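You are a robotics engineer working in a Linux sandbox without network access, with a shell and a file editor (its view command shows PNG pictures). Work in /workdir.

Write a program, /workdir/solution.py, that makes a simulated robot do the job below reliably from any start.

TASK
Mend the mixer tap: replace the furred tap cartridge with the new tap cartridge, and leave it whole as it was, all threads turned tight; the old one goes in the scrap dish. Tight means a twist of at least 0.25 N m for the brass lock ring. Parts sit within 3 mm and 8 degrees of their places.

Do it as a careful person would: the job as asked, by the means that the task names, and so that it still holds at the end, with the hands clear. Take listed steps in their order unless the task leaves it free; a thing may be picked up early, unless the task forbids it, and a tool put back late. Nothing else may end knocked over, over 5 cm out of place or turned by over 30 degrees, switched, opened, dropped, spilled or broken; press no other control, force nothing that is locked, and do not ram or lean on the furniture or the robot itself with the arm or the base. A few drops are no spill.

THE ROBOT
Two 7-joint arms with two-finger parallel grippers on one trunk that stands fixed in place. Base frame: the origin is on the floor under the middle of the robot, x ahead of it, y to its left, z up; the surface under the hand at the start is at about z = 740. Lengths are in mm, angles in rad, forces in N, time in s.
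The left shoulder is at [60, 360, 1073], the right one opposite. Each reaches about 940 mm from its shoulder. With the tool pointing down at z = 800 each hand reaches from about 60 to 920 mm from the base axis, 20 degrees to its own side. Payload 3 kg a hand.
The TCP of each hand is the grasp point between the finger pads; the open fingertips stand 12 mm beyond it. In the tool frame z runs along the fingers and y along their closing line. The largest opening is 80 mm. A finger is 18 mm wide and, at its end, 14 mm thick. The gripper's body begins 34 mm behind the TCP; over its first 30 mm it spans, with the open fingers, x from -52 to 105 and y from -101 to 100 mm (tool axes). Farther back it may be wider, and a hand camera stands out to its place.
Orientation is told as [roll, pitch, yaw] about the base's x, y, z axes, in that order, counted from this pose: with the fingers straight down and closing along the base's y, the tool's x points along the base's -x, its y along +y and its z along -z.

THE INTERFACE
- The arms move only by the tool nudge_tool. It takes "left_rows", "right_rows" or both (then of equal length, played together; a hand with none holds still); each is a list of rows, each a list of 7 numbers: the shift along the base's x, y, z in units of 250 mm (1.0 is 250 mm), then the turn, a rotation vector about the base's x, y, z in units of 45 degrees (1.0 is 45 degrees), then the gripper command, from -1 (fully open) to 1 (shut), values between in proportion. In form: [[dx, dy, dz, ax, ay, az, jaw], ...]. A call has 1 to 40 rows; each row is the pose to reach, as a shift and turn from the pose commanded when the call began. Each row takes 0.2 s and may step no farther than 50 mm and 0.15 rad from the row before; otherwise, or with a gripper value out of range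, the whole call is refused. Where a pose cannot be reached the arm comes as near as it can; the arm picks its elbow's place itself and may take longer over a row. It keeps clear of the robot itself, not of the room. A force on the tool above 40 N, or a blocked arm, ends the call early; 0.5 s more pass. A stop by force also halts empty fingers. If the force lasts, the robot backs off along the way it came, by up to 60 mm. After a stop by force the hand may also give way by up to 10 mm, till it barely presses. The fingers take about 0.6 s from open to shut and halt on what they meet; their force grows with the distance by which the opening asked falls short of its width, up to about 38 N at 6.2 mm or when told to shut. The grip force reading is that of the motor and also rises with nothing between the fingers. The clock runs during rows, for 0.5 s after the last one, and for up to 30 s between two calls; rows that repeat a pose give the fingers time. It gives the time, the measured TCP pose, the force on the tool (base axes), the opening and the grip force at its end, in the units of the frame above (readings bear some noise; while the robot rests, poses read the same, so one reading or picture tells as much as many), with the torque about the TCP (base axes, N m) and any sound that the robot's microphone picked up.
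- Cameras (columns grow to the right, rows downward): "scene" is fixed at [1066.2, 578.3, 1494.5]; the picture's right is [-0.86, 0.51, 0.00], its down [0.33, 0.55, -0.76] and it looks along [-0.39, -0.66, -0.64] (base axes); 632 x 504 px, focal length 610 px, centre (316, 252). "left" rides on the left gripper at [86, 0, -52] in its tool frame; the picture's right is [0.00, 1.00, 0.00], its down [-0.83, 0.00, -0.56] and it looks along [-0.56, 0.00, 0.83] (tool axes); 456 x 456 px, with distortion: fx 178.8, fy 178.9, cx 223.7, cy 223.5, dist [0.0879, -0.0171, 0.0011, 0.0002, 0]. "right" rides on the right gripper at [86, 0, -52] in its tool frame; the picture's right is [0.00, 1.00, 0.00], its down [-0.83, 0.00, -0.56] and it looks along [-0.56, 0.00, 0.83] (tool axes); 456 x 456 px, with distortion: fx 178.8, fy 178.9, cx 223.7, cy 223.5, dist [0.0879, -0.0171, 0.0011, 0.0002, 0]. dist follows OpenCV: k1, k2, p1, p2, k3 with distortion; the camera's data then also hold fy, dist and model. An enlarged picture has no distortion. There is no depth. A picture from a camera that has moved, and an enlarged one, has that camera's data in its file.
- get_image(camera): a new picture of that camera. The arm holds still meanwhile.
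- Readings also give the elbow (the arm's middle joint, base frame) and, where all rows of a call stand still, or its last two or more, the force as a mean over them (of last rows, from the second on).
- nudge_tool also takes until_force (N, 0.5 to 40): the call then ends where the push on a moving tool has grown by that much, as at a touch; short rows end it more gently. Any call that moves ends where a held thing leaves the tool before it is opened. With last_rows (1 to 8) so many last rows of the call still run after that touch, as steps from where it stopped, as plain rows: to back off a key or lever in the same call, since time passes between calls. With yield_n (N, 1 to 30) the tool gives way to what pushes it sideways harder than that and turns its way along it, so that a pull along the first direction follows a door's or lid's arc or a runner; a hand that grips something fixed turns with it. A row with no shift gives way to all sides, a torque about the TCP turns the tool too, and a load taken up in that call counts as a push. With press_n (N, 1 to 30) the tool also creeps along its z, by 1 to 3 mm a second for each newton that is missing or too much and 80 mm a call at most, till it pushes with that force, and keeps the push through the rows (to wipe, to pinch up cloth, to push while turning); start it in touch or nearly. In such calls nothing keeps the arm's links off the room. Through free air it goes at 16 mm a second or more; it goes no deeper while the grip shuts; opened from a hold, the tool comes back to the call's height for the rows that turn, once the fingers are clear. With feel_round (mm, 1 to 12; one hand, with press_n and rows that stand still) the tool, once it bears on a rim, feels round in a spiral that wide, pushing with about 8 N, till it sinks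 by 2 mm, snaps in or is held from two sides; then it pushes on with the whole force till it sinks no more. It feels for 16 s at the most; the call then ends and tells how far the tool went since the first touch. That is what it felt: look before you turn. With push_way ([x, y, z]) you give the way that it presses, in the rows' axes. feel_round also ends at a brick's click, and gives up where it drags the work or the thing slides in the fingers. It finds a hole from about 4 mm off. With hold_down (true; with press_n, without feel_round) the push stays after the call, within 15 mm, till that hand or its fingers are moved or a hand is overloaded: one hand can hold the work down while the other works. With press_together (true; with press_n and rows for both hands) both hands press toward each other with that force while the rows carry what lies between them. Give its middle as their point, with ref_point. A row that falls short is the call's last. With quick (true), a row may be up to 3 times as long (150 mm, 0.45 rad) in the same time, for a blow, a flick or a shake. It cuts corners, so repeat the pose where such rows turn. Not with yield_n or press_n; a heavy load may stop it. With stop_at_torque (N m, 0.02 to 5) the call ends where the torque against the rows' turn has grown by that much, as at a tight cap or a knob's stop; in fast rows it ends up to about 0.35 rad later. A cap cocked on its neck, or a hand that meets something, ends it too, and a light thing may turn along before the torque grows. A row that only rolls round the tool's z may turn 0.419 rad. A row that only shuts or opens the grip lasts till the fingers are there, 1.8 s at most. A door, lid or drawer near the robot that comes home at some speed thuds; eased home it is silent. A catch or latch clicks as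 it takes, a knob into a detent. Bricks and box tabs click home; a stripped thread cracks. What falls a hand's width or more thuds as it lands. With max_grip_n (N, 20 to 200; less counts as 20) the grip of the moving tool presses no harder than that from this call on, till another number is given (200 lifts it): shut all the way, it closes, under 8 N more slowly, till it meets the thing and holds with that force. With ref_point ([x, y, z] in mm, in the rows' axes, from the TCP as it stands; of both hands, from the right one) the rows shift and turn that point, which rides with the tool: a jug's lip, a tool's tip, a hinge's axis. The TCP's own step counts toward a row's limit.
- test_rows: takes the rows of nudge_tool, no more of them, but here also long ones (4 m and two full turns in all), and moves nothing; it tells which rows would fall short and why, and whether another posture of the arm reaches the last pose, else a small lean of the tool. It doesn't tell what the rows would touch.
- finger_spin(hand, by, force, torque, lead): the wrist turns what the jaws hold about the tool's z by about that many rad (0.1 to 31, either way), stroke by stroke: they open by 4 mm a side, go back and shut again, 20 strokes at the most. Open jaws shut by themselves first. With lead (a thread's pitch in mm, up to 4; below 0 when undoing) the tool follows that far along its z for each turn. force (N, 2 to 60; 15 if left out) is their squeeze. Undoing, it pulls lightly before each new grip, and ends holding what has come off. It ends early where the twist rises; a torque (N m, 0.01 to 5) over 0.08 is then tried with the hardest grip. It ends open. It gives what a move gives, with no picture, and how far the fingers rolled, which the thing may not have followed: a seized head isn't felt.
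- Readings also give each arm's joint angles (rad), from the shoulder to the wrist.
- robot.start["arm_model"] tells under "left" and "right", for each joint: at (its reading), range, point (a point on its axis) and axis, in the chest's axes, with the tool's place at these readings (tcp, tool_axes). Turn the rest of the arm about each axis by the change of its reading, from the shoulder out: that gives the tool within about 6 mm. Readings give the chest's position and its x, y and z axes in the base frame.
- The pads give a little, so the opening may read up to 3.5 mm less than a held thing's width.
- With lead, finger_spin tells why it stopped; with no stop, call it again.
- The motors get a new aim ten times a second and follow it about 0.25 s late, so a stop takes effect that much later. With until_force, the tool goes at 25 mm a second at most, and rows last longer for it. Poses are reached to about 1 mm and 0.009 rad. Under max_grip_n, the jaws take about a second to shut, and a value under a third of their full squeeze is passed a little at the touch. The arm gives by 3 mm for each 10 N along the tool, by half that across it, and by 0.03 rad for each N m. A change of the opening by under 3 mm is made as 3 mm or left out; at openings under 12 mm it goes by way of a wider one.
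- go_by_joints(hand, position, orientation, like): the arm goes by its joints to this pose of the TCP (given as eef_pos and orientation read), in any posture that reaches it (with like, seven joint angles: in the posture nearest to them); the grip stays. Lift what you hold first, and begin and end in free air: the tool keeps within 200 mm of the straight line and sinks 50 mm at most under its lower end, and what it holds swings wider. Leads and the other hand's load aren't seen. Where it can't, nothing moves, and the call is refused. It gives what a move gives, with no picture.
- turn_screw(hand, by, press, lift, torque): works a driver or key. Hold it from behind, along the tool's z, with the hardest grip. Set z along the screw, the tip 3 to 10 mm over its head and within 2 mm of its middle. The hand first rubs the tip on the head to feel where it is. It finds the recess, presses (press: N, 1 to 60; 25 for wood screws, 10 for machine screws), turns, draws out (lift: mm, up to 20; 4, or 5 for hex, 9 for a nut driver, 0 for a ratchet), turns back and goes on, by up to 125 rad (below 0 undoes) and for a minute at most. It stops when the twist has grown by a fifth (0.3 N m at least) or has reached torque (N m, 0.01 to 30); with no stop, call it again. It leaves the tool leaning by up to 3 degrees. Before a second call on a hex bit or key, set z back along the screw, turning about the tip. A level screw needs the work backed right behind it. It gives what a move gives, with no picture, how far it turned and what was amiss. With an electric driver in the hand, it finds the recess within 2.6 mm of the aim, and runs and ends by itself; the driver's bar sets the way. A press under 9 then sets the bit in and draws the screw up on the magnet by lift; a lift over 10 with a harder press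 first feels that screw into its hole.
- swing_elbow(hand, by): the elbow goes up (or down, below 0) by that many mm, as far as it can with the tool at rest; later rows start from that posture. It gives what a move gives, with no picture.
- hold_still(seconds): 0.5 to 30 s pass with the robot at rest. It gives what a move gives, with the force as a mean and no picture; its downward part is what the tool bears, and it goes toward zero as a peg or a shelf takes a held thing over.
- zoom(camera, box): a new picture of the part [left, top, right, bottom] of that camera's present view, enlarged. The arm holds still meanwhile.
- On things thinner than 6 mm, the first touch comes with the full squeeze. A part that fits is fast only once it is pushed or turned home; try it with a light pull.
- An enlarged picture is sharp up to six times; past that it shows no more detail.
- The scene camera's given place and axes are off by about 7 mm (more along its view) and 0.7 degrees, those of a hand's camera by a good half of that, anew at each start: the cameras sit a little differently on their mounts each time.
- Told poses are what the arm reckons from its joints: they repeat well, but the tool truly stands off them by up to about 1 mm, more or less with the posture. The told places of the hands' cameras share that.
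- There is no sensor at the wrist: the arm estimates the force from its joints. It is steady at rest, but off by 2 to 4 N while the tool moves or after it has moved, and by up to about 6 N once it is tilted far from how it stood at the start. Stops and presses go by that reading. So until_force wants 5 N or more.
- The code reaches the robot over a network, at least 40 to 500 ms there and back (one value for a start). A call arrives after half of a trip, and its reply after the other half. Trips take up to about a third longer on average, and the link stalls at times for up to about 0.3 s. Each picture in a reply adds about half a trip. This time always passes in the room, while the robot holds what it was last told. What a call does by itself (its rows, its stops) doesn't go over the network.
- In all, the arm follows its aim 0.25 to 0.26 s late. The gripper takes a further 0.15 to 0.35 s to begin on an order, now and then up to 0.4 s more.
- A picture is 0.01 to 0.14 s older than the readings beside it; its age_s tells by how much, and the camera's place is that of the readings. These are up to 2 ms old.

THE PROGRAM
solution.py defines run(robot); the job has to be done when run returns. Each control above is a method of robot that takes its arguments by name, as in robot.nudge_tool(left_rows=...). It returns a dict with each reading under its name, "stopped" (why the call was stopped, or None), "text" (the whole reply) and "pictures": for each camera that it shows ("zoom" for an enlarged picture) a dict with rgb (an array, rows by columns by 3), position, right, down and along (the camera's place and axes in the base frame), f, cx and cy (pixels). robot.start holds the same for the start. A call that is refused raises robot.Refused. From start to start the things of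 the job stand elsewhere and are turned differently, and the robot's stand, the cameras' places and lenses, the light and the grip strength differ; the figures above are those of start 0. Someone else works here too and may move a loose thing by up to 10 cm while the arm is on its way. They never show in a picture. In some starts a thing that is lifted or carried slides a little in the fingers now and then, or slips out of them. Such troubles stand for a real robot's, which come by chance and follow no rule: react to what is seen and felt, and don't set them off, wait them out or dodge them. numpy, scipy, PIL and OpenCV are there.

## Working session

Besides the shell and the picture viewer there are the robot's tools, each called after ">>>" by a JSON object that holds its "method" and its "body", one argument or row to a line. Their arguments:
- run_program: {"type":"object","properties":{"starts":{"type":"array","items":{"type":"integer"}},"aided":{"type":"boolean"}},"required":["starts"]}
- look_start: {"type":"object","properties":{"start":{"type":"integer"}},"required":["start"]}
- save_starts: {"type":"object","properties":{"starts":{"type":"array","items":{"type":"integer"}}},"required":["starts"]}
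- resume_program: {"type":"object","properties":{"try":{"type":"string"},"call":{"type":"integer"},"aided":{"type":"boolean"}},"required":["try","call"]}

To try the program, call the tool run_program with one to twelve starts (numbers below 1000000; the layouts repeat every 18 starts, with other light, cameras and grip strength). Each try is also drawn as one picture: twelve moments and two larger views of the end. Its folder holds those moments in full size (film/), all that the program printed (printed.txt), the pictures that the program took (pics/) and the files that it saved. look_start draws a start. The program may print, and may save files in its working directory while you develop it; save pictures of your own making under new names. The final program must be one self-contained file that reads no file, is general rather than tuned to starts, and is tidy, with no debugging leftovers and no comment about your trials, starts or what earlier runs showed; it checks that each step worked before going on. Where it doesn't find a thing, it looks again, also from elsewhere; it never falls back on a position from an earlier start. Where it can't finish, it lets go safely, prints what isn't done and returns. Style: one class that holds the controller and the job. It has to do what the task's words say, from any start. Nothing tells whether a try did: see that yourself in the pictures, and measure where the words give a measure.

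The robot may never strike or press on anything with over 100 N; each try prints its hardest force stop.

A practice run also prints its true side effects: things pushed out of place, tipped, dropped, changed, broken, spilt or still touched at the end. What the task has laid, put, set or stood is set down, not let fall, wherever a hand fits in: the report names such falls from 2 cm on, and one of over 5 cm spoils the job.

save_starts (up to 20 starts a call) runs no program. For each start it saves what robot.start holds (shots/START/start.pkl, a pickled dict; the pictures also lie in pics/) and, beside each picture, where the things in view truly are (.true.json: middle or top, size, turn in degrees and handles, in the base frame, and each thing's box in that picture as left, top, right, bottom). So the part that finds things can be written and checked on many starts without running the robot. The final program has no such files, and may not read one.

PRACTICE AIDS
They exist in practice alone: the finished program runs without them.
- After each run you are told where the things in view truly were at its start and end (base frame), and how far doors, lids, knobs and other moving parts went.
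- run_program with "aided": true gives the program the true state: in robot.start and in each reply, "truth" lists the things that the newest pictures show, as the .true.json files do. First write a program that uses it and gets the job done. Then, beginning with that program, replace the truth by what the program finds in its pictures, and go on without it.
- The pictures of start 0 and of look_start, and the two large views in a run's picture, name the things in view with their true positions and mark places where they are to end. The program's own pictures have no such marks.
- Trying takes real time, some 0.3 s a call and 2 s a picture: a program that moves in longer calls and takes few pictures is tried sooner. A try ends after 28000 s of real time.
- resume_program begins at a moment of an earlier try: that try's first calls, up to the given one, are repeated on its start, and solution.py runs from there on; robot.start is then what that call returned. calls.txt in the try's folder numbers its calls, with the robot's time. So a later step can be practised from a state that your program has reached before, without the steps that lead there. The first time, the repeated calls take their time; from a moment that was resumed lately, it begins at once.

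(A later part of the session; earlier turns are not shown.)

```bash
cd /workdir && sed -n 420,760p p2.py
```

```text
            self.travel(hand, mat * [1, 1, 0] + [x, 0, HIGH_Z + 20], 0.0)
            view = self.look(hand)
            score, place = match(view, [(SHAPES["leaflet"], 0)], guesses, 20.0)
            self.note('leaflet', hand, 'leaflet', score, place, view)
            if score > 0.11:
                self.places["leaflet"] = place
                return
        raise RuntimeError("the leaflet cannot be made out")

    def on_axis(self, height):
        return np.r_[self.places["tap"].foot[:2], height]

    def calibrate(self, hand):
        """Works out how a hand's camera truly sits, from views of the lever's dots from two sides and two heights."""
        about = -2.6 * np.sign(self.shoulder[hand][1])
        for _ in range(3):
            self.over_block(hand, DOT_Z + 130, 0.0)
            top = self.on_axis(DOT_Z)
            lean = self.lean(hand, top + UP * 130)
            pictures = []
            for distance, yaw in ((130, 0.0), (130, about), (42, about), (42, 0.0)):
                if abs(yaw - self.yaw(hand)) > 1:
                    self.roll(hand, yaw - self.yaw(hand))
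                else:
                    self.move(hand, top + lean.apply(UP) * distance, lean * spin(yaw))
                pictures.append(self.picture(hand, top, 36.0))
            dots = [lever_dots(view_of(picture), DOT_Z) for picture in pictures]
            if all(pair is not None for pair in dots):
                misfit, error, place = fit_mount(pictures, dots, top)
                self.note('calibrate', hand, 'tap', misfit, place, error)
                if misfit < 3.0:
                    self.mount_error[hand], self.places["tap"] = error, place
                    return
        raise RuntimeError(f"the {hand} camera could not be set by the lever's dots")

    def over_block(self, hand, height, yaw):
        """Goes over the tap, wherever it stands by now, and fixes its place by the block."""
        for _ in range(4):
            before = self.places["tap"]
            self.travel(hand, self.on_axis(height), yaw)
            view = self.look(hand, before.foot + UP * 30, 120.0)
            score, place = match(view, [(SHAPES["tap"], 0)], [before], 25.0)
            self.note('block', hand, 'tap', score, place, view)
            if score < LOOKS["tap"].score:
                place = self.find(hand, "tap") or before
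            turned = wrap(yaw_of(place.turn * before.turn.inv()), np.pi)
            self.places["tap"] = Place(place.foot, spin(turned) * before.turn)
            if np.linalg.norm(self.tcp(hand) - self.on_axis(height)) < 15.0:
                return
        raise RuntimeError("the tap cannot be made out")

    def tap_yaw(self, hand):
        """The yaw with which the hand lines up with the tap, as far as the wrist allows."""
        return np.clip(wrap(yaw_of(self.places["tap"].turn)), *self.yaw_range(hand, self.on_axis(0)))

    def stack(self, names):
        """The model of the tap's top with these parts on it."""
        return [(SHAPES["seat"], 0.0)] + [(SHAPES[name], PARTS[name].seat - MAT_Z) for name in names]

    def over_tap(self, hand, yaw):
        """Goes over the tap and fixes its axis by the rims at its top."""
        self.over_block(hand, CARRY_Z, yaw)
        top = max([875.0] + [PARTS[name].seat + min(PARTS[name].height, 35) for name in self.fitted])
        view = self.look(hand, self.on_axis(top - 5), 40.0)
        score, place = match(view, self.stack(self.fitted), [self.places["tap"]], 4.0, free_yaw=False)
        self.note('top', hand, 'tap', score, place, view)
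        if score > 0.08:
            self.places["tap"] = place

    def topmost(self, hand):
        """How the topmost part is seen from over the tap: how far above its seat, and how far turned."""
        name, tap = self.fitted[-1], self.places["tap"]
        part = PARTS[name]
        view = self.look(hand, self.on_axis(part.seat + min(part.height, 35)), 45.0)
        maps, fits = edge_maps(view, 1.5), []
        for lift in np.arange(-1.5, 22, 1.5):
            model = self.stack(self.fitted[:-1]) + [(SHAPES[name], part.seat - MAT_Z + lift)]
            fits.append((settle(view, maps, model, tap, 1.0, False)[0], lift))
        lift = max(fits)[1]
        turned = 0.0
        if name == "lever":
            foot = self.on_axis(part.seat + lift)
            guesses = [Place(foot, spin(yaw) * tap.turn) for yaw in np.arange(-0.4, 0.41, 0.04)]
            turned = yaw_of(match(view, [(SHAPES[name], 0)], guesses, 1.5)[1].turn * tap.turn.inv())
        self.note('height', hand, name, max(fits)[0], (fits, turned), view)
        return lift, turned

    def slide_in_hand(self, hand, name, yaw):
        """How far a part, gripped upright with a yaw, has since slid out of the fingers and tilted between them."""
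        tcp, turn, hold = self.tcp(hand), self.turn(hand), PARTS[name].hold
        view = self.look(hand, tcp - UP * (15 if "cartridge" in name else 3), 40.0)
        maps, fits = edge_maps(view, 2.0), []
        across = np.arange(-1.5, 1.6, 0.5)
        shifts = np.array(list(product(across, across, np.arange(-14, 4, 0.5))))
        for tilt in np.arange(-0.6, 0.61, 0.05):
            attitude = turn * Rotation.from_euler("y", tilt) * spin(yaw)
            place = Place(tcp - attitude.apply(UP * hold), attitude)
            edges = visible_edges([(SHAPES[name], 0)], view.eye, place, 1.5)
            scores = edge_score(view, maps, place.foot + turn.apply(shifts), *edges) * (1 - 0.4 * abs(tilt))
            fits.append((scores.max(), -shifts[scores.argmax()][2], tilt))
        self.note('hand', hand, name, max(fits)[0], max(fits)[1:], view)
        return max(fits)[1:]

    # ------------------------------------------------------------------ handling

    def has_width(self, hand, widths):
        return min(abs(self.width(hand) - width) for width in widths) < 2.5

    def grip(self, hand, name, widths=None):
        """Shuts the fingers and checks by their opening that they have the part."""
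        self.jaws(hand, 0.0)
        if not self.has_width(hand, widths or [PARTS[name].width]):
            raise RuntimeError(f"the fingers missed the {name}")

    def let_go(self, hand):
        self.held[hand] = None
        self.jaws(hand, min(max(self.width(hand) + 16.0, 40.0), 80.0))

    def close_in(self, hand, name, point, turn, widths=None):
        """Brings the open fingers down round a part and grips it."""
        self.move(hand, point + UP * 22, turn)
        if self.lower(hand, point[2]) and self.tcp(hand)[2] > point[2] + 3:
            raise RuntimeError(f"the fingers met something at the {name}")
        self.grip(hand, name, widths)
        self.held[hand] = name

    def set_down(self, hand, name, place, yaw):
        point = place.foot + UP * PARTS[name].hold
        self.travel(hand, point + UP * 35, yaw)
        if not self.lower(hand, point[2] - 6, point[2]):
            self.lower(hand, place.foot[2] + 10.0)
        self.places[name] = Place(np.r_[self.tcp(hand)[:2], place.foot[2]], place.turn)
        self.let_go(hand)
        self.rise(hand, 60)

    def park(self, hand, shun=None):
        """Stands the held part on a free place, away from a point to shun, after a look at what may be in the way."""
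        name = self.held[hand]
        self.travel(hand, self.on_axis(CARRY_Z), 0.0)
        for other in ("dish", "new cartridge"):
            if other in self.places and self.is_in_sight(hand, self.middle(other), LOOKS[other].radius):
                if not self.recognise(hand, other, self.middle(other), 12.0):
                    self.find(hand, other)
        place = self.free_place(hand, name, shun)
        self.set_down(hand, name, place, self.usable_yaw(hand, place.foot, yaw_of(place.turn)))

    def grips(self, hand, name, place):
        """Where to grip a part that rests at a place, with which yaws (the best first), and its widths there."""
        part, axis = PARTS[name], place.turn.apply(UP)
        own = heading(place.turn.apply([1, 0, 0]))
        spread = [0.0, 0.3, -0.3, 0.6, -0.6] + ([] if name == "lever" else [0.8, -0.8, 1.2, -1.2, np.pi / 2])
        if "cartridge" in name and axis[2] < 0.7:
            yaws = [heading(way) + offset for offset in spread[:3] for way in (axis, -axis)]
            return place.foot + axis * 17 + UP * 1.5, yaws, [24.0, 28.0]
        own += np.pi / 2 * (name == "lever" and axis[2] < 0)
        own = self.yaw(hand) + wrap(own - self.yaw(hand), LOOKS[name].period or 2 * np.pi)
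        yaws = [own + offset + half for offset in spread for half in (0, np.pi)]
        return place.foot + axis * (part.hold if axis[2] > 0 else -1.0), yaws, [part.width]

    def is_on_edge(self, name):
        """Whether one of the flat parts stands like a wheel."""
        return "cartridge" not in name and abs(self.places[name].turn.apply(UP)[2]) < 0.6

    def best_grip(self, hand, name):
        """The roomiest grip with which the hand fits round a part on the table, or None."""
        if self.is_on_edge(name):
            return None
        point, yaws, widths = self.grips(hand, name, self.places[name])
        yaws = [yaw for yaw in (self.usable_yaw(hand, point, yaw) for yaw in yaws) if yaw is not None]
        wide, narrow = PARTS[name].opening, max(widths) + 9.0
        for margin, opening in ((8.0, wide), (4.0, wide), (4.0, narrow), (0.0, narrow)):
            skyline = self.skyline(name, margin)
            for yaw in yaws:
                if hand_fits(skyline, point, spin(yaw), opening):
                    return Grip(point, yaw, opening, widths)
        return None

    def ease(self, hand, point):
        """How well a hand gets to a point: zero if it neither overstretches nor comes near the leaflet, else less."""
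        return 3 * min(self.slack(hand, point), 0) + 10 * min(self.forearm_clearance(hand, point) - 55, 0)

    def tap_slack(self, hand):
        return min(self.slack(hand, self.on_axis(932.0)), 0.0)

    def hand_for_tap(self):
        """The hand that reaches the tap upright; of two, the one that need not carry things over the dish."""
        dish = self.places["dish"].foot
        return max(HANDS, key=lambda hand: (self.tap_slack(hand), np.linalg.norm(self.shoulder[hand] - dish)))

    def hand_for(self, name):
        """The hand that best reaches both a part on the table and the tap."""
        point = self.places[name].foot + UP * PARTS[name].hold
        return max(HANDS, key=lambda hand: (self.best_grip(hand, name) is not None,
                                            self.ease(hand, point) + self.tap_slack(hand), self.slack(hand, point)))

    def pushes(self, middle, headings, back, height):
        """Yields the pushes that bring a part into the open, as (merit, hand, start, stroke, yaw).

        The fingertips start so far back from the part's middle, at a height over the surface that it rests on."""
        near, wide, floor = height_map(self.places, 2.0), height_map(self.places, 36.0), self.ground(middle)
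        for angle, length, aside in product(headings, (15, 25, 45, 75, 110, 145), (0, 6, -6, 12, -12)):
            start, front, goal = middle + spin(angle).apply([[x, aside, 0] for x in (-back, 15, length)])
            start[2] = max(floor + height, self.ground(start) + 4) + FINGERTIP
            stroke = spin(angle).apply([length + max(back - 30, 0), 0, 0])
            if (start[2] > floor + height + FINGERTIP + 12 or not self.is_level(goal)
                    or heights_at(wide, goal) > self.ground(goal) + 1 or not self.may_lie_at("ring", goal + stroke)
                    or heights_at(near, np.linspace(front, goal, 12)).max() > floor + 1):
                continue
            yaws = [yaw for yaw in COMPASS if hand_fits(near, np.linspace(start, start + stroke, 12), spin(yaw), 0.0)]
            for hand in HANDS:
                merit = min(self.ease(hand, start), self.ease(hand, goal)) - abs(length - 50) - 8 * abs(aside)
                for yaw in (self.usable_yaw(hand, middle, yaw) for yaw in yaws):
                    if yaw is not None:
                        yield merit - 100 * abs(wrap(yaw - angle, np.pi / 2)) - 10 * abs(yaw), hand, start, stroke, yaw

    def shove(self, name, middle, axis=None):
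        """Moves a part that cannot be gripped, in another way each time, clearing a cartridge away if it has to.

        One that stands like a wheel on an axis is toppled; others are pushed from the side or drawn by their top."""
        def best(*kinds):
            found = (max(self.pushes(middle, *kind), key=lambda push: push[0], default=None) for kind in kinds)
            return list(filter(None, found))

        def options():
            topples = best(*(([heading(way)], 40.0, 33.0) for way in ([] if axis is None else [-axis, axis])))
            return topples or best((COMPASS, 48.0, 4.0), (COMPASS, -8.0, 13.0), (COMPASS, 48.0, 26.0))

        self.shoves[name] += 1
        for other in ("old cartridge", "new cartridge"):
            if other in self.places and np.linalg.norm(self.middle(other) - middle) < 125.0:
                if self.shoves[name] > 1 or not options():
                    self.park(self.fetch(other)[0], shun=middle)
                    return
        pushes = options()
        if not pushes:
            raise RuntimeError(f"the {name} lies where no hand can get at it")
        _, hand, start, stroke, yaw = pushes[(self.shoves[name] - 1) % len(pushes)]
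        self.opening[self.take_turn(hand)] = 0.0
        self.travel(hand, start + UP * 50, yaw)
        if self.lower(hand, start[2]):
            self.nudge(hand, stroke, pace=4.0, press_n=8.0)
        else:
            self.nudge(hand, stroke, pace=4.0, until_force=14.0)
        self.rise(hand, 80)
        self.let_go(hand)

    def approach(self, hand, name):
        """Goes over a part on the table till a look from there bears out its place; returns the grip for it."""
        for looks in range(5):
            grip = self.best_grip(hand, name)
            if grip is None:
                raise RuntimeError(f"the {name} cannot be gripped as it lies")
            self.opening[hand] = grip.opening
            is_close = looks > 0 and np.linalg.norm(grip.point + UP * 58 - self.tcp(hand)) < 8.0
            self.travel(hand, grip.point + UP * 58, grip.yaw)
            if is_close:
                return grip
            self.confirm(hand, name)
        raise RuntimeError(f"the {name} cannot be made out as it lies")

    def pick_up(self, hand, name):
        """Lifts a part off the table and returns its place in the frame of the hand; if that fails, shoves it."""
        try:
            point, yaw, _, widths = self.approach(hand, name)
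            self.close_in(hand, name, point, self.lean(hand, point + UP * 22) * spin(yaw), widths)
        except RuntimeError:
            if name in self.places:
                is_on_edge, place = self.is_on_edge(name), self.places.pop(name)
                axis = place.turn.apply(UP)
                self.regroup()
                self.shove(name, place.foot + axis * LOOKS[name].middle[2], axis if is_on_edge else None)
            raise
        place, frame = self.places.pop(name), Place(self.tcp(hand), self.turn(hand))
        self.shoves[name] = 0
        self.rise(hand, 40, pace=15.0)
        return Place(local(place.foot, frame), frame.turn.inv() * place.turn)

    def hand_over(self, giver, name, grip):
        """Shows the top of a part that was not upright to the other hand, which takes it upright; returns that hand."""
        part, taker = PARTS[name], HANDS[giver == "left"]
        side, axis = np.sign(self.shoulder[taker][1]), grip.turn.apply(UP)
        way = np.array([0.0, side, 0.0])
        shown = Rotation.from_rotvec(unit(np.cross(axis, way) + UP * 1e-6) * np.arccos(np.clip(axis @ way, -1, 1)))
        upright = spin(-side * np.pi / 2)
        level = Rotation.from_euler("x", -side * np.pi / 2) * upright
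        self.travel(giver, MEETING_POINT - way * 100, yaw_of(shown))
        self.move(giver, MEETING_POINT, shown)
        point = self.tcp(giver) + self.turn(giver).apply(grip.foot + axis * part.hold)
        self.opening[taker] = part.opening
        self.travel(taker, point + way * 250, yaw_of(upright))
        self.move(taker, point + way * 70, level)
        self.nudge(taker, way * -70, pace=5.0)
        self.grip(taker, name)
        self.held[taker] = name
        self.let_go(giver)
        self.move(taker, point + way * 100, level)
        self.move(taker, point + way * 250, upright)
        self.move(giver, MEETING_POINT - way * 200, spin(yaw_of(shown)))
        return self.take_turn(taker)

    def fetch(self, name):
        """Takes a part from the table, upright; returns the hand and the part's yaw in it."""
        for _ in range(4):
            hand = self.take_turn(self.hand_for(name))
            grip = self.pick_up(hand, name)
            tilt = np.arccos(np.clip(grip.turn.apply(UP)[2], -1, 1))
            if tilt < 0.1:
                return hand, yaw_of(grip.turn)
            self.park(hand if tilt < 1.0 else self.hand_over(hand, name, grip))
        raise RuntimeError(f"the {name} does not stay upright")

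    # ------------------------------------------------------------------ taking the tap apart

    def reach_for(self, hand, yaw):
        """Grips the topmost part on the tap; returns how far above its seat that was."""
        name = self.fitted[-1]
        part = PARTS[name]
        self.opening[hand] = part.opening
        self.over_tap(hand, yaw)
        lift = self.topmost(hand)[0]
        lift *= lift > 3.5
        point = self.on_axis(part.seat + part.hold + lift)
        try:
            self.close_in(hand, name, point, self.lean(hand, point + UP * 45) * spin(yaw))
        except RuntimeError:
            self.fitted.remove(name)
            raise
        return lift

    def lift_off(self, hand):
        """Pulls the gripped part up and off the tap."""
        name = self.fitted[-1]
        way, clear = (30.0, 885.0) if "cartridge" in name else (12.0, 917.0)
        self.nudge(hand, UP * way, pace=way / 9, rest=2)
        if self.now[hand + "_ft_force"][2] < -12:
            self.nudge(hand, UP * -way, pace=1.5, until_force=20.0)
            raise RuntimeError(f"the tap rises with the {name}")
        self.fitted.remove(name)
        self.nudge(hand, UP * max(clear + PARTS[name].hold - self.aim[hand][0][2], 0.0), pace=5.0)

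    def regrip_ring(self, hand, yaw, turns_left):
```

```bash
cd /workdir && sed -n 760,1030p p2.py; cat lab.py mk.sh mklab.sh mkfinal.py ed.py
```

```text
    def regrip_ring(self, hand, yaw, turns_left):
        """Turns the open fingers back to a yaw and grips the ring again, so many turns from being home."""
        part = PARTS["ring"]
        self.roll(hand, yaw - self.yaw(hand))
        self.move(hand, self.on_axis(part.seat + part.hold + THREAD_PITCH * np.clip(turns_left, 0, 3)), spin(yaw))
        self.grip(hand, "ring")
        self.held[hand] = "ring"

    def unscrew_ring(self, hand):
        """Turns the ring, stroke by stroke, till a light pull lifts it."""
        low, high = self.yaw_range(hand, self.on_axis(0))
        stroke, turned = min(high - low, 4.8), 0.0
        self.reach_for(hand, low)
        while turned < 40.0:
            self.roll(hand, 0.6, THREAD_PITCH, swing=0.1)
            self.roll(hand, stroke - 0.6, THREAD_PITCH, swing=0.3)
            turned += stroke
            if turned > 15.0:
                before = self.tcp(hand)[2]
                if not self.nudge(hand, UP * 5, pace=1.0, until_force=6.0):
                    return
                self.nudge(hand, UP * (before - self.tcp(hand)[2]))
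            self.let_go(hand)
            self.regrip_ring(hand, low, turned / (2 * np.pi))
        raise RuntimeError("the lock ring does not come off")

    def locate(self, name):
        """Notes where a part has got to that has slipped away: on the table, or else back on the tap."""
        if name in self.fitted or name in self.places:
            return
        for _ in range(3):
            self.strays = []
            if any(self.find(self.take_turn(hand), name) for hand in sorted(HANDS, key=self.is_withdrawn)):
                return
            area, largest = max(self.strays, key=lambda stray: stray[0], default=(0.0, None))
            if area < 400.0:
                break
            seen = [middle for _, middle in self.strays if np.linalg.norm(middle - largest) < 30.0]
            self.shove(name, np.mean(seen, axis=0))
        if len(self.fitted) != PARTS[name].layer:
            raise RuntimeError(f"the {name} is nowhere to be seen")
        self.fitted.append(name)

    def take_off(self, name):
        """Sees to it that a part is off the tap and on the table."""
        self.locate(name)
        if name in self.fitted:
            hand = self.take_turn(self.hand_for_tap())
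            if name == "ring":
                self.unscrew_ring(hand)
            else:
                self.reach_for(hand, self.tap_yaw(hand))
            self.lift_off(hand)
            self.park(hand)
        elif self.in_dish(name):
            self.park(self.fetch(name)[0])

    def in_dish(self, name):
        return name in self.places and np.abs(local(self.places[name].foot, self.places["dish"])[:2]).max() < 45

    def hand_for_dish(self):
        return max(HANDS, key=lambda hand: self.slack(hand, self.places["dish"].foot))

    def over_dish(self, hand):
        """Goes over the dish, wherever it stands by now."""
        for _ in range(3):
            self.travel(hand, np.r_[self.places["dish"].foot[:2], CARRY_Z], 0.0)
            if np.linalg.norm(self.confirm(hand, "dish", 20.0).foot[:2] - self.tcp(hand)[:2]) < 25.0:
                return
        raise RuntimeError("the dish does not stay in its place")

    def is_scrapped(self, name):
        """Looks whether a part that is off the tap lies in the dish."""
        if self.in_dish(name):
            hand = self.take_turn(self.hand_for_dish())
            self.over_dish(hand)
            self.confirm(hand, name, 20.0)
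        return self.in_dish(name)

    def scrap(self, name):
        """Sees to it that a part stands in the dish."""
        part = PARTS[name]
        self.locate(name)
        if name in self.fitted:
            hand = self.take_turn(self.hand_for_dish())
            self.reach_for(hand, self.tap_yaw(hand))
            self.lift_off(hand)
        elif self.is_scrapped(name):
            return
        else:
            hand, _ = self.fetch(name)
        self.over_dish(hand)
        foot, skyline = self.places["dish"].foot + UP * 4, self.skyline("dish", 10.0)
        yaws = [yaw for yaw in (0.0, 0.8, -0.8, np.pi / 2, -np.pi / 2)
                if hand_fits(skyline, foot + UP * part.hold, spin(yaw), part.opening)]
        if not yaws:
            raise RuntimeError("there is no room for the hand at the dish")
        self.set_down(hand, name, Place(foot, spin(yaws[0])), yaws[0])
        if not self.is_scrapped(name):
            raise RuntimeError(f"the {name} is not in the dish")

    # ------------------------------------------------------------------ building it up

    def seat(self, hand, height):
        """Lowers a held part to its rest; where it bears on a rim, feels for the way in."""
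        self.lower(hand, height - 4, height)
        if self.tcp(hand)[2] > height + 4.0:
            self.nudge(hand, rest=2, press_n=10.0, feel_round=3.0)

    def put_on(self, name):
        """Fetches a part and sets it on the tap, the right way round; returns the hand that did so."""
        part, period = PARTS[name], LOOKS[name].period
        hand, own = self.fetch(name)
        yaw = self.usable_yaw(hand, self.on_axis(0), yaw_of(self.places["tap"].turn) - own, period or 2 * np.pi)
        if yaw is None and period:
            raise RuntimeError(f"the wrist cannot turn the {name} the right way round")
        yaw = yaw or 0.0
        self.over_tap(hand, yaw)
        slide, tilt = self.slide_in_hand(hand, name, own)
        if slide > 6.0 or abs(tilt) > 0.11 or not self.has_width(hand, [part.width]):
            raise RuntimeError(f"the {name} has slid in the fingers")
        hold = part.hold + slide * (slide > 2.0)
        above = 887.0 if "cartridge" in name else 917.0
        lean = self.lean(hand, self.on_axis(above + hold))
        self.move(hand, self.on_axis(above) + lean.apply(UP) * hold, lean * spin(yaw))
        rest = part.seat + hold + (3 * THREAD_PITCH if name == "ring" else 0.0)
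        if "cartridge" in name:
            self.seat(hand, rest + 17)
            if self.tcp(hand)[2] > rest + 11:
                self.nudge(hand, self.on_axis(rest + 11) - self.aim[hand][0], pace=2.0, until_force=12.0)
        self.seat(hand, rest)
        for angle in (0.12, -0.24, 0.12):
            if self.tcp(hand)[2] > rest + (3.0 if "cartridge" in name else 8.0):
                self.roll(hand, angle, swing=0.02, press_n=18.0)
        if self.tcp(hand)[2] > rest + 8.0:
            raise RuntimeError(f"the {name} does not go on")
        self.let_go(hand)
        self.fitted.append(name)
        self.rise(hand, 45)
        return hand

    def press_home(self, hand, name):
        """Presses on a part's top with the fingertips till it snaps in, and feels whether its height is right."""
        part = PARTS[name]
        top = part.seat + part.height + FINGERTIP
        self.opening[hand] = 23.0 if name == "dome" else 0.0
        for _ in range(2):
            self.go(hand, self.on_axis(top + 14), self.yaw(hand))
            self.nudge(hand, UP * -45, pace=4.0, until_force=32.0)
            height, has_snapped = self.tcp(hand)[2] - top, "snap" in self.now["text"]
            print(name, "pressed", round(height, 1), "snap" in self.now["text"], end=" | ")
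            self.rise(hand, 45)
            if has_snapped:
                break
        if abs(height) > 4.5:
            raise RuntimeError(f"the {name} stands {height:.1f} mm off its seat")

    def withstands(self, hand, twist):
        """Turns the gripped ring on with the hardest grip, and lets go; returns whether it bore a twist in N m."""
        self.held[hand] = None
        self.now = self.robot.finger_spin(hand=hand, by=1.0, force=60.0, torque=twist, lead=THREAD_PITCH)
        self.opening[hand], self.aim[hand] = self.width(hand), (self.tcp(hand), self.turn(hand))
        return "rose to the torque" in self.now["text"]

    def screw_tight(self, hand):
        """Turns the ring down, stroke by stroke, till it withstands well over the twist that counts as tight."""
        low, high = self.yaw_range(hand, self.on_axis(0))
        stroke, turned = min(high - low, 4.8), 0.0
        self.opening[hand] = PARTS["ring"].opening
        self.travel(hand, self.on_axis(925.0), high)
        while turned < 40.0:
            self.regrip_ring(hand, high, 3.0 - turned / (2 * np.pi))
            start = self.yaw(hand)
            stopped = self.roll(hand, -stroke, THREAD_PITCH, swing=0.25 if turned < 12 else 0.12, stop_at_torque=0.35)
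            turned += max(start - self.yaw(hand), 1.0)
            if stopped: print("turned", round(turned, 2), end=" | ")
            if not stopped and turned < 24.0:
                self.let_go(hand)
            elif self.withstands(hand, 0.38 if turned < 24.0 else 0.3):
                self.rise(hand, 60)
                return
        raise RuntimeError("the lock ring does not get tight")

    def fit(self, name):
        """Puts a part on the tap, makes it fast and looks whether it sits right."""
        if name not in self.places:
            self.take_off(name)
        hand = self.put_on(name)
        if name != "new cartridge" and hand != self.hand_for_tap():
            hand = self.take_turn(self.hand_for_tap())
            self.over_tap(hand, 0.0)
        if name == "ring":
            self.screw_tight(hand)
        elif name in ("dome", "lever"):
            self.press_home(hand, name)
        self.over_tap(hand, self.tap_yaw(hand))
        lift, turned = self.topmost(hand)
        if lift > 2.0 or abs(turned) > 0.09:
            raise RuntimeError(f"the {name} does not sit right")

    # ------------------------------------------------------------------ the job

    def get_bearings(self):
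        """Finds the things on the table and sets both hands' cameras."""
        hand = self.take_turn("right")
        self.travel(hand, self.lookouts(hand)[0], 0.0)
        for name in ("mat", "tap"):
            self.search(hand, name)
        self.calibrate(hand)
        self.find_leaflet(hand)
        for name in ("mat", "dish", "new cartridge"):
            self.search(hand, name)
        self.survey(hand)
        self.withdraw(hand)
        self.find(hand, "tray")
        self.calibrate(self.take_turn("left"))
        self.survey("left")

    def regroup(self):
        """Frees both hands after a mishap: a loose part is set down, anything else let go."""
        for hand in sorted(HANDS, key=lambda hand: self.held[hand] is not None):
            self.is_at_aim(hand)
            loose = self.held[hand] not in self.fitted + [None]
            if not loose and self.opening[hand] == 0:
                self.let_go(hand)
            self.rise(hand, max(CARRY_Z - self.tcp(hand)[2], 0.0))
            if loose:
                self.park(self.take_turn(hand))

    def persist(self, step, *names):
        """Does a step, starting it afresh after each mishap; returns whether it got done."""
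        for attempt in range(ATTEMPTS):
            try:
                if attempt:
                    self.regroup()
                step(*names)
                return True
            except Exception as mishap:
                print("Mishap:", mishap, self.robot.n, type(mishap).__name__ * (type(mishap) != RuntimeError), end=" | ")
        return False

    def finish(self):
        self.regroup()
        for hand in sorted(HANDS, key=lambda hand: self.tcp(hand)[2]):
            self.withdraw(hand)

    def unload(self):
        """Lowers whatever a hand still holds till it rests on something, and lets go."""
        for hand in HANDS:
            if self.held[hand]:
                self.nudge(hand, UP * (TABLE_Z + FINGERTIP - self.tcp(hand)[2]), pace=10.0, until_force=6.0)
                self.let_go(hand)
                self.rise(hand, 100)

    def mend(self):
        steps = [("finding the things", self.get_bearings)]
        steps += [(f"taking the {name} off", self.take_off, name) for name in ("lever", "dome", "ring")]
        steps += [("scrapping the old cartridge", self.scrap, "old cartridge")]
        steps += [(f"fitting the {name}", self.fit, name) for name in ("new cartridge", "ring", "dome", "lever")]
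        steps += [("making sure that the old cartridge is still in the dish", self.scrap, "old cartridge")]
        while steps and self.persist(*steps[0][1:]):
            del steps[0]
        if not self.persist(self.finish):
            self.persist(self.unload)
        print("Not done: " + ", ".join(step[0] for step in steps) if steps else "The tap is mended.")


class Lab(Dev):
    def true(s,name):
        t=s.robot.truth.get(NAMES[name]);return f"{np.int32(t['centre']-s.on_axis(0)).tolist()}t{t['tilt']}"
    def note(s,*a):
        import io,contextlib
        with contextlib.redirect_stdout(io.StringIO()): super().note(*a)
    def persist(s,step,*names):
        s.mish=[]
        for attempt in range(7):
            try:
                if attempt: s.regroup()
                step(*names);return True
            except Exception as e:
                if type(e)!=RuntimeError: traceback.print_exc(file=s.robot.log);s.mish.append('EXC')
                s.mish.append(str(e).replace('the ','').replace(names[0] if names else '','').replace('cannot be ','no').strip()[:12]+str(s.robot.n));print(s.robot.n,'MISHAP',e,file=s.robot.log)
        return False
    def drop(s,name,rng):
        s.take_off(name);hand,_=s.fetch(name);a=s.tcp(hand);b=s.on_axis(CARRY_Z)
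        s.travel(hand,np.r_[a[:2],CARRY_Z],s.yaw(hand));a=s.tcp(hand)
        if rng.random()<0.5: s.travel(hand,b,0.0);a,b=b,a
        s.robot.drop=(rng.random()*0.85,PARTS[name].width,name)
        try: s.go(hand,b,0.0)
        except RuntimeError: pass
        s.robot.drop=None
    def recover(s,name):
        s.take_off(name);s.park(s.fetch(name)[0])
    def shove(s,name,middle,axis=None):
        s.mish.append('S' if axis is None else 'T');print(s.robot.n,'SHOVE',name,np.int32(middle-s.on_axis(0)),s.true(name),file=s.robot.log)
        return super().shove(name,middle,axis)
    def shots(s,name):
        for hand in HANDS:
            s.take_turn(hand)
            for point,_,_ in s.surveys[hand]:
                s.travel(hand,point,0.0);s.look(hand);s.robot.meta[-1]['tag']='post '+name
                t=s.robot.fresh.get(NAMES[name])
                if t:
                    s.look(hand,np.array(t['centre']),1.2*LOOKS[name].radius+25);m=s.robot.meta[-1];m['tag']='true '+name;m['fix']=s.mount_error[hand].tolist()
    def mend(s):
        rng=np.random.default_rng(int(s.robot.start['pictures']['scene']['rgb'].sum())+SEED)
        s.persist(s.get_bearings)
        for name in ('lever','dome','ring'): s.persist(s.take_off,name)
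        s.persist(s.scrap,'old cartridge')
        alive=list(PARTS);out=[]
        for i in range(NDROP):
            if not alive: break
            name=alive[rng.choice(len(alive),p=(w:=np.array([0.5 if 'cart' in a else 1.3 if a=='lever' else 1 for a in alive]))/w.sum())]
            if not s.persist(s.drop,name,rng): out.append(f'{name} nodrop {s.mish}');alive.remove(name);continue
            n=s.robot.n;s.regroup();hand=min(HANDS,key=s.is_withdrawn);s.travel(hand,s.surveys[hand][0][0],0.0);s.look(hand);tr=s.true(name)
            print(n,'LAB',name,tr,file=s.robot.log)
            ok=s.persist(s.recover,name);out.append(f"{n} {name[:5]} {tr} {'ok' if ok else 'FAIL'} {' '.join(s.mish)}")
            if not ok:
                alive.remove(name);s.persist(s.finish);s.persist(s.shots,name)
                if name in s.fitted: s.fitted.remove(name)
                t=s.robot.truth.get(NAMES[name])
                if t['centre'][2]>700: break
            elif 'old cartridge' in alive: s.persist(s.scrap,'old cartridge')
        print('\n'+' | '.join(out))
NDROP=6
Dev=Lab
#!/bin/bash
cat p1.py p2.py dev.py > solution.py && python3 -m py_compile solution.py && python3 -m pyflakes solution.py 2>/dev/null; true
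#!/bin/bash
cat p1.py p2.py dev.py lab.py > solution.py && python3 -m py_compile solution.py && python3 -m pyflakes solution.py 2>/dev/null; true
import re
s=open('p1.py').read()+open('p2.py').read()
s=re.sub(r'^ *self\.note\(.*\n','',s,flags=re.M)
s=re.sub(r'^ *(if stopped: )?print\((name, "pressed"|"turned").*\n','',s,flags=re.M)
s=re.sub(r'print\("Mishap:", mishap, .*','print("Mishap:", mishap)',s)
s+='\n\ndef run(robot):\n    TapMender(robot).mend()\n'
open('solution.py','w').write(s)
compile(s,'solution.py','exec')
print(len(s.split('\n')),'lines; long:',[i+1 for i,l in enumerate(s.split('\n')) if len(l)>120]);print(re.findall(r'print\(.*',s))
class F:
    def __init__(s,p): s.p=p;s.s=open(p).read()
    def sub(s,a,b,new):
        i=s.s.index(a);j=s.s.index(b,i) if b else len(s.s);s.s=s.s[:i]+new+s.s[j:];return s
    def rep(s,a,b):
        assert a in s.s,a
        s.s=s.s.replace(a,b);return s
    def save(s): open(s.p,'w').write(s.s)
```

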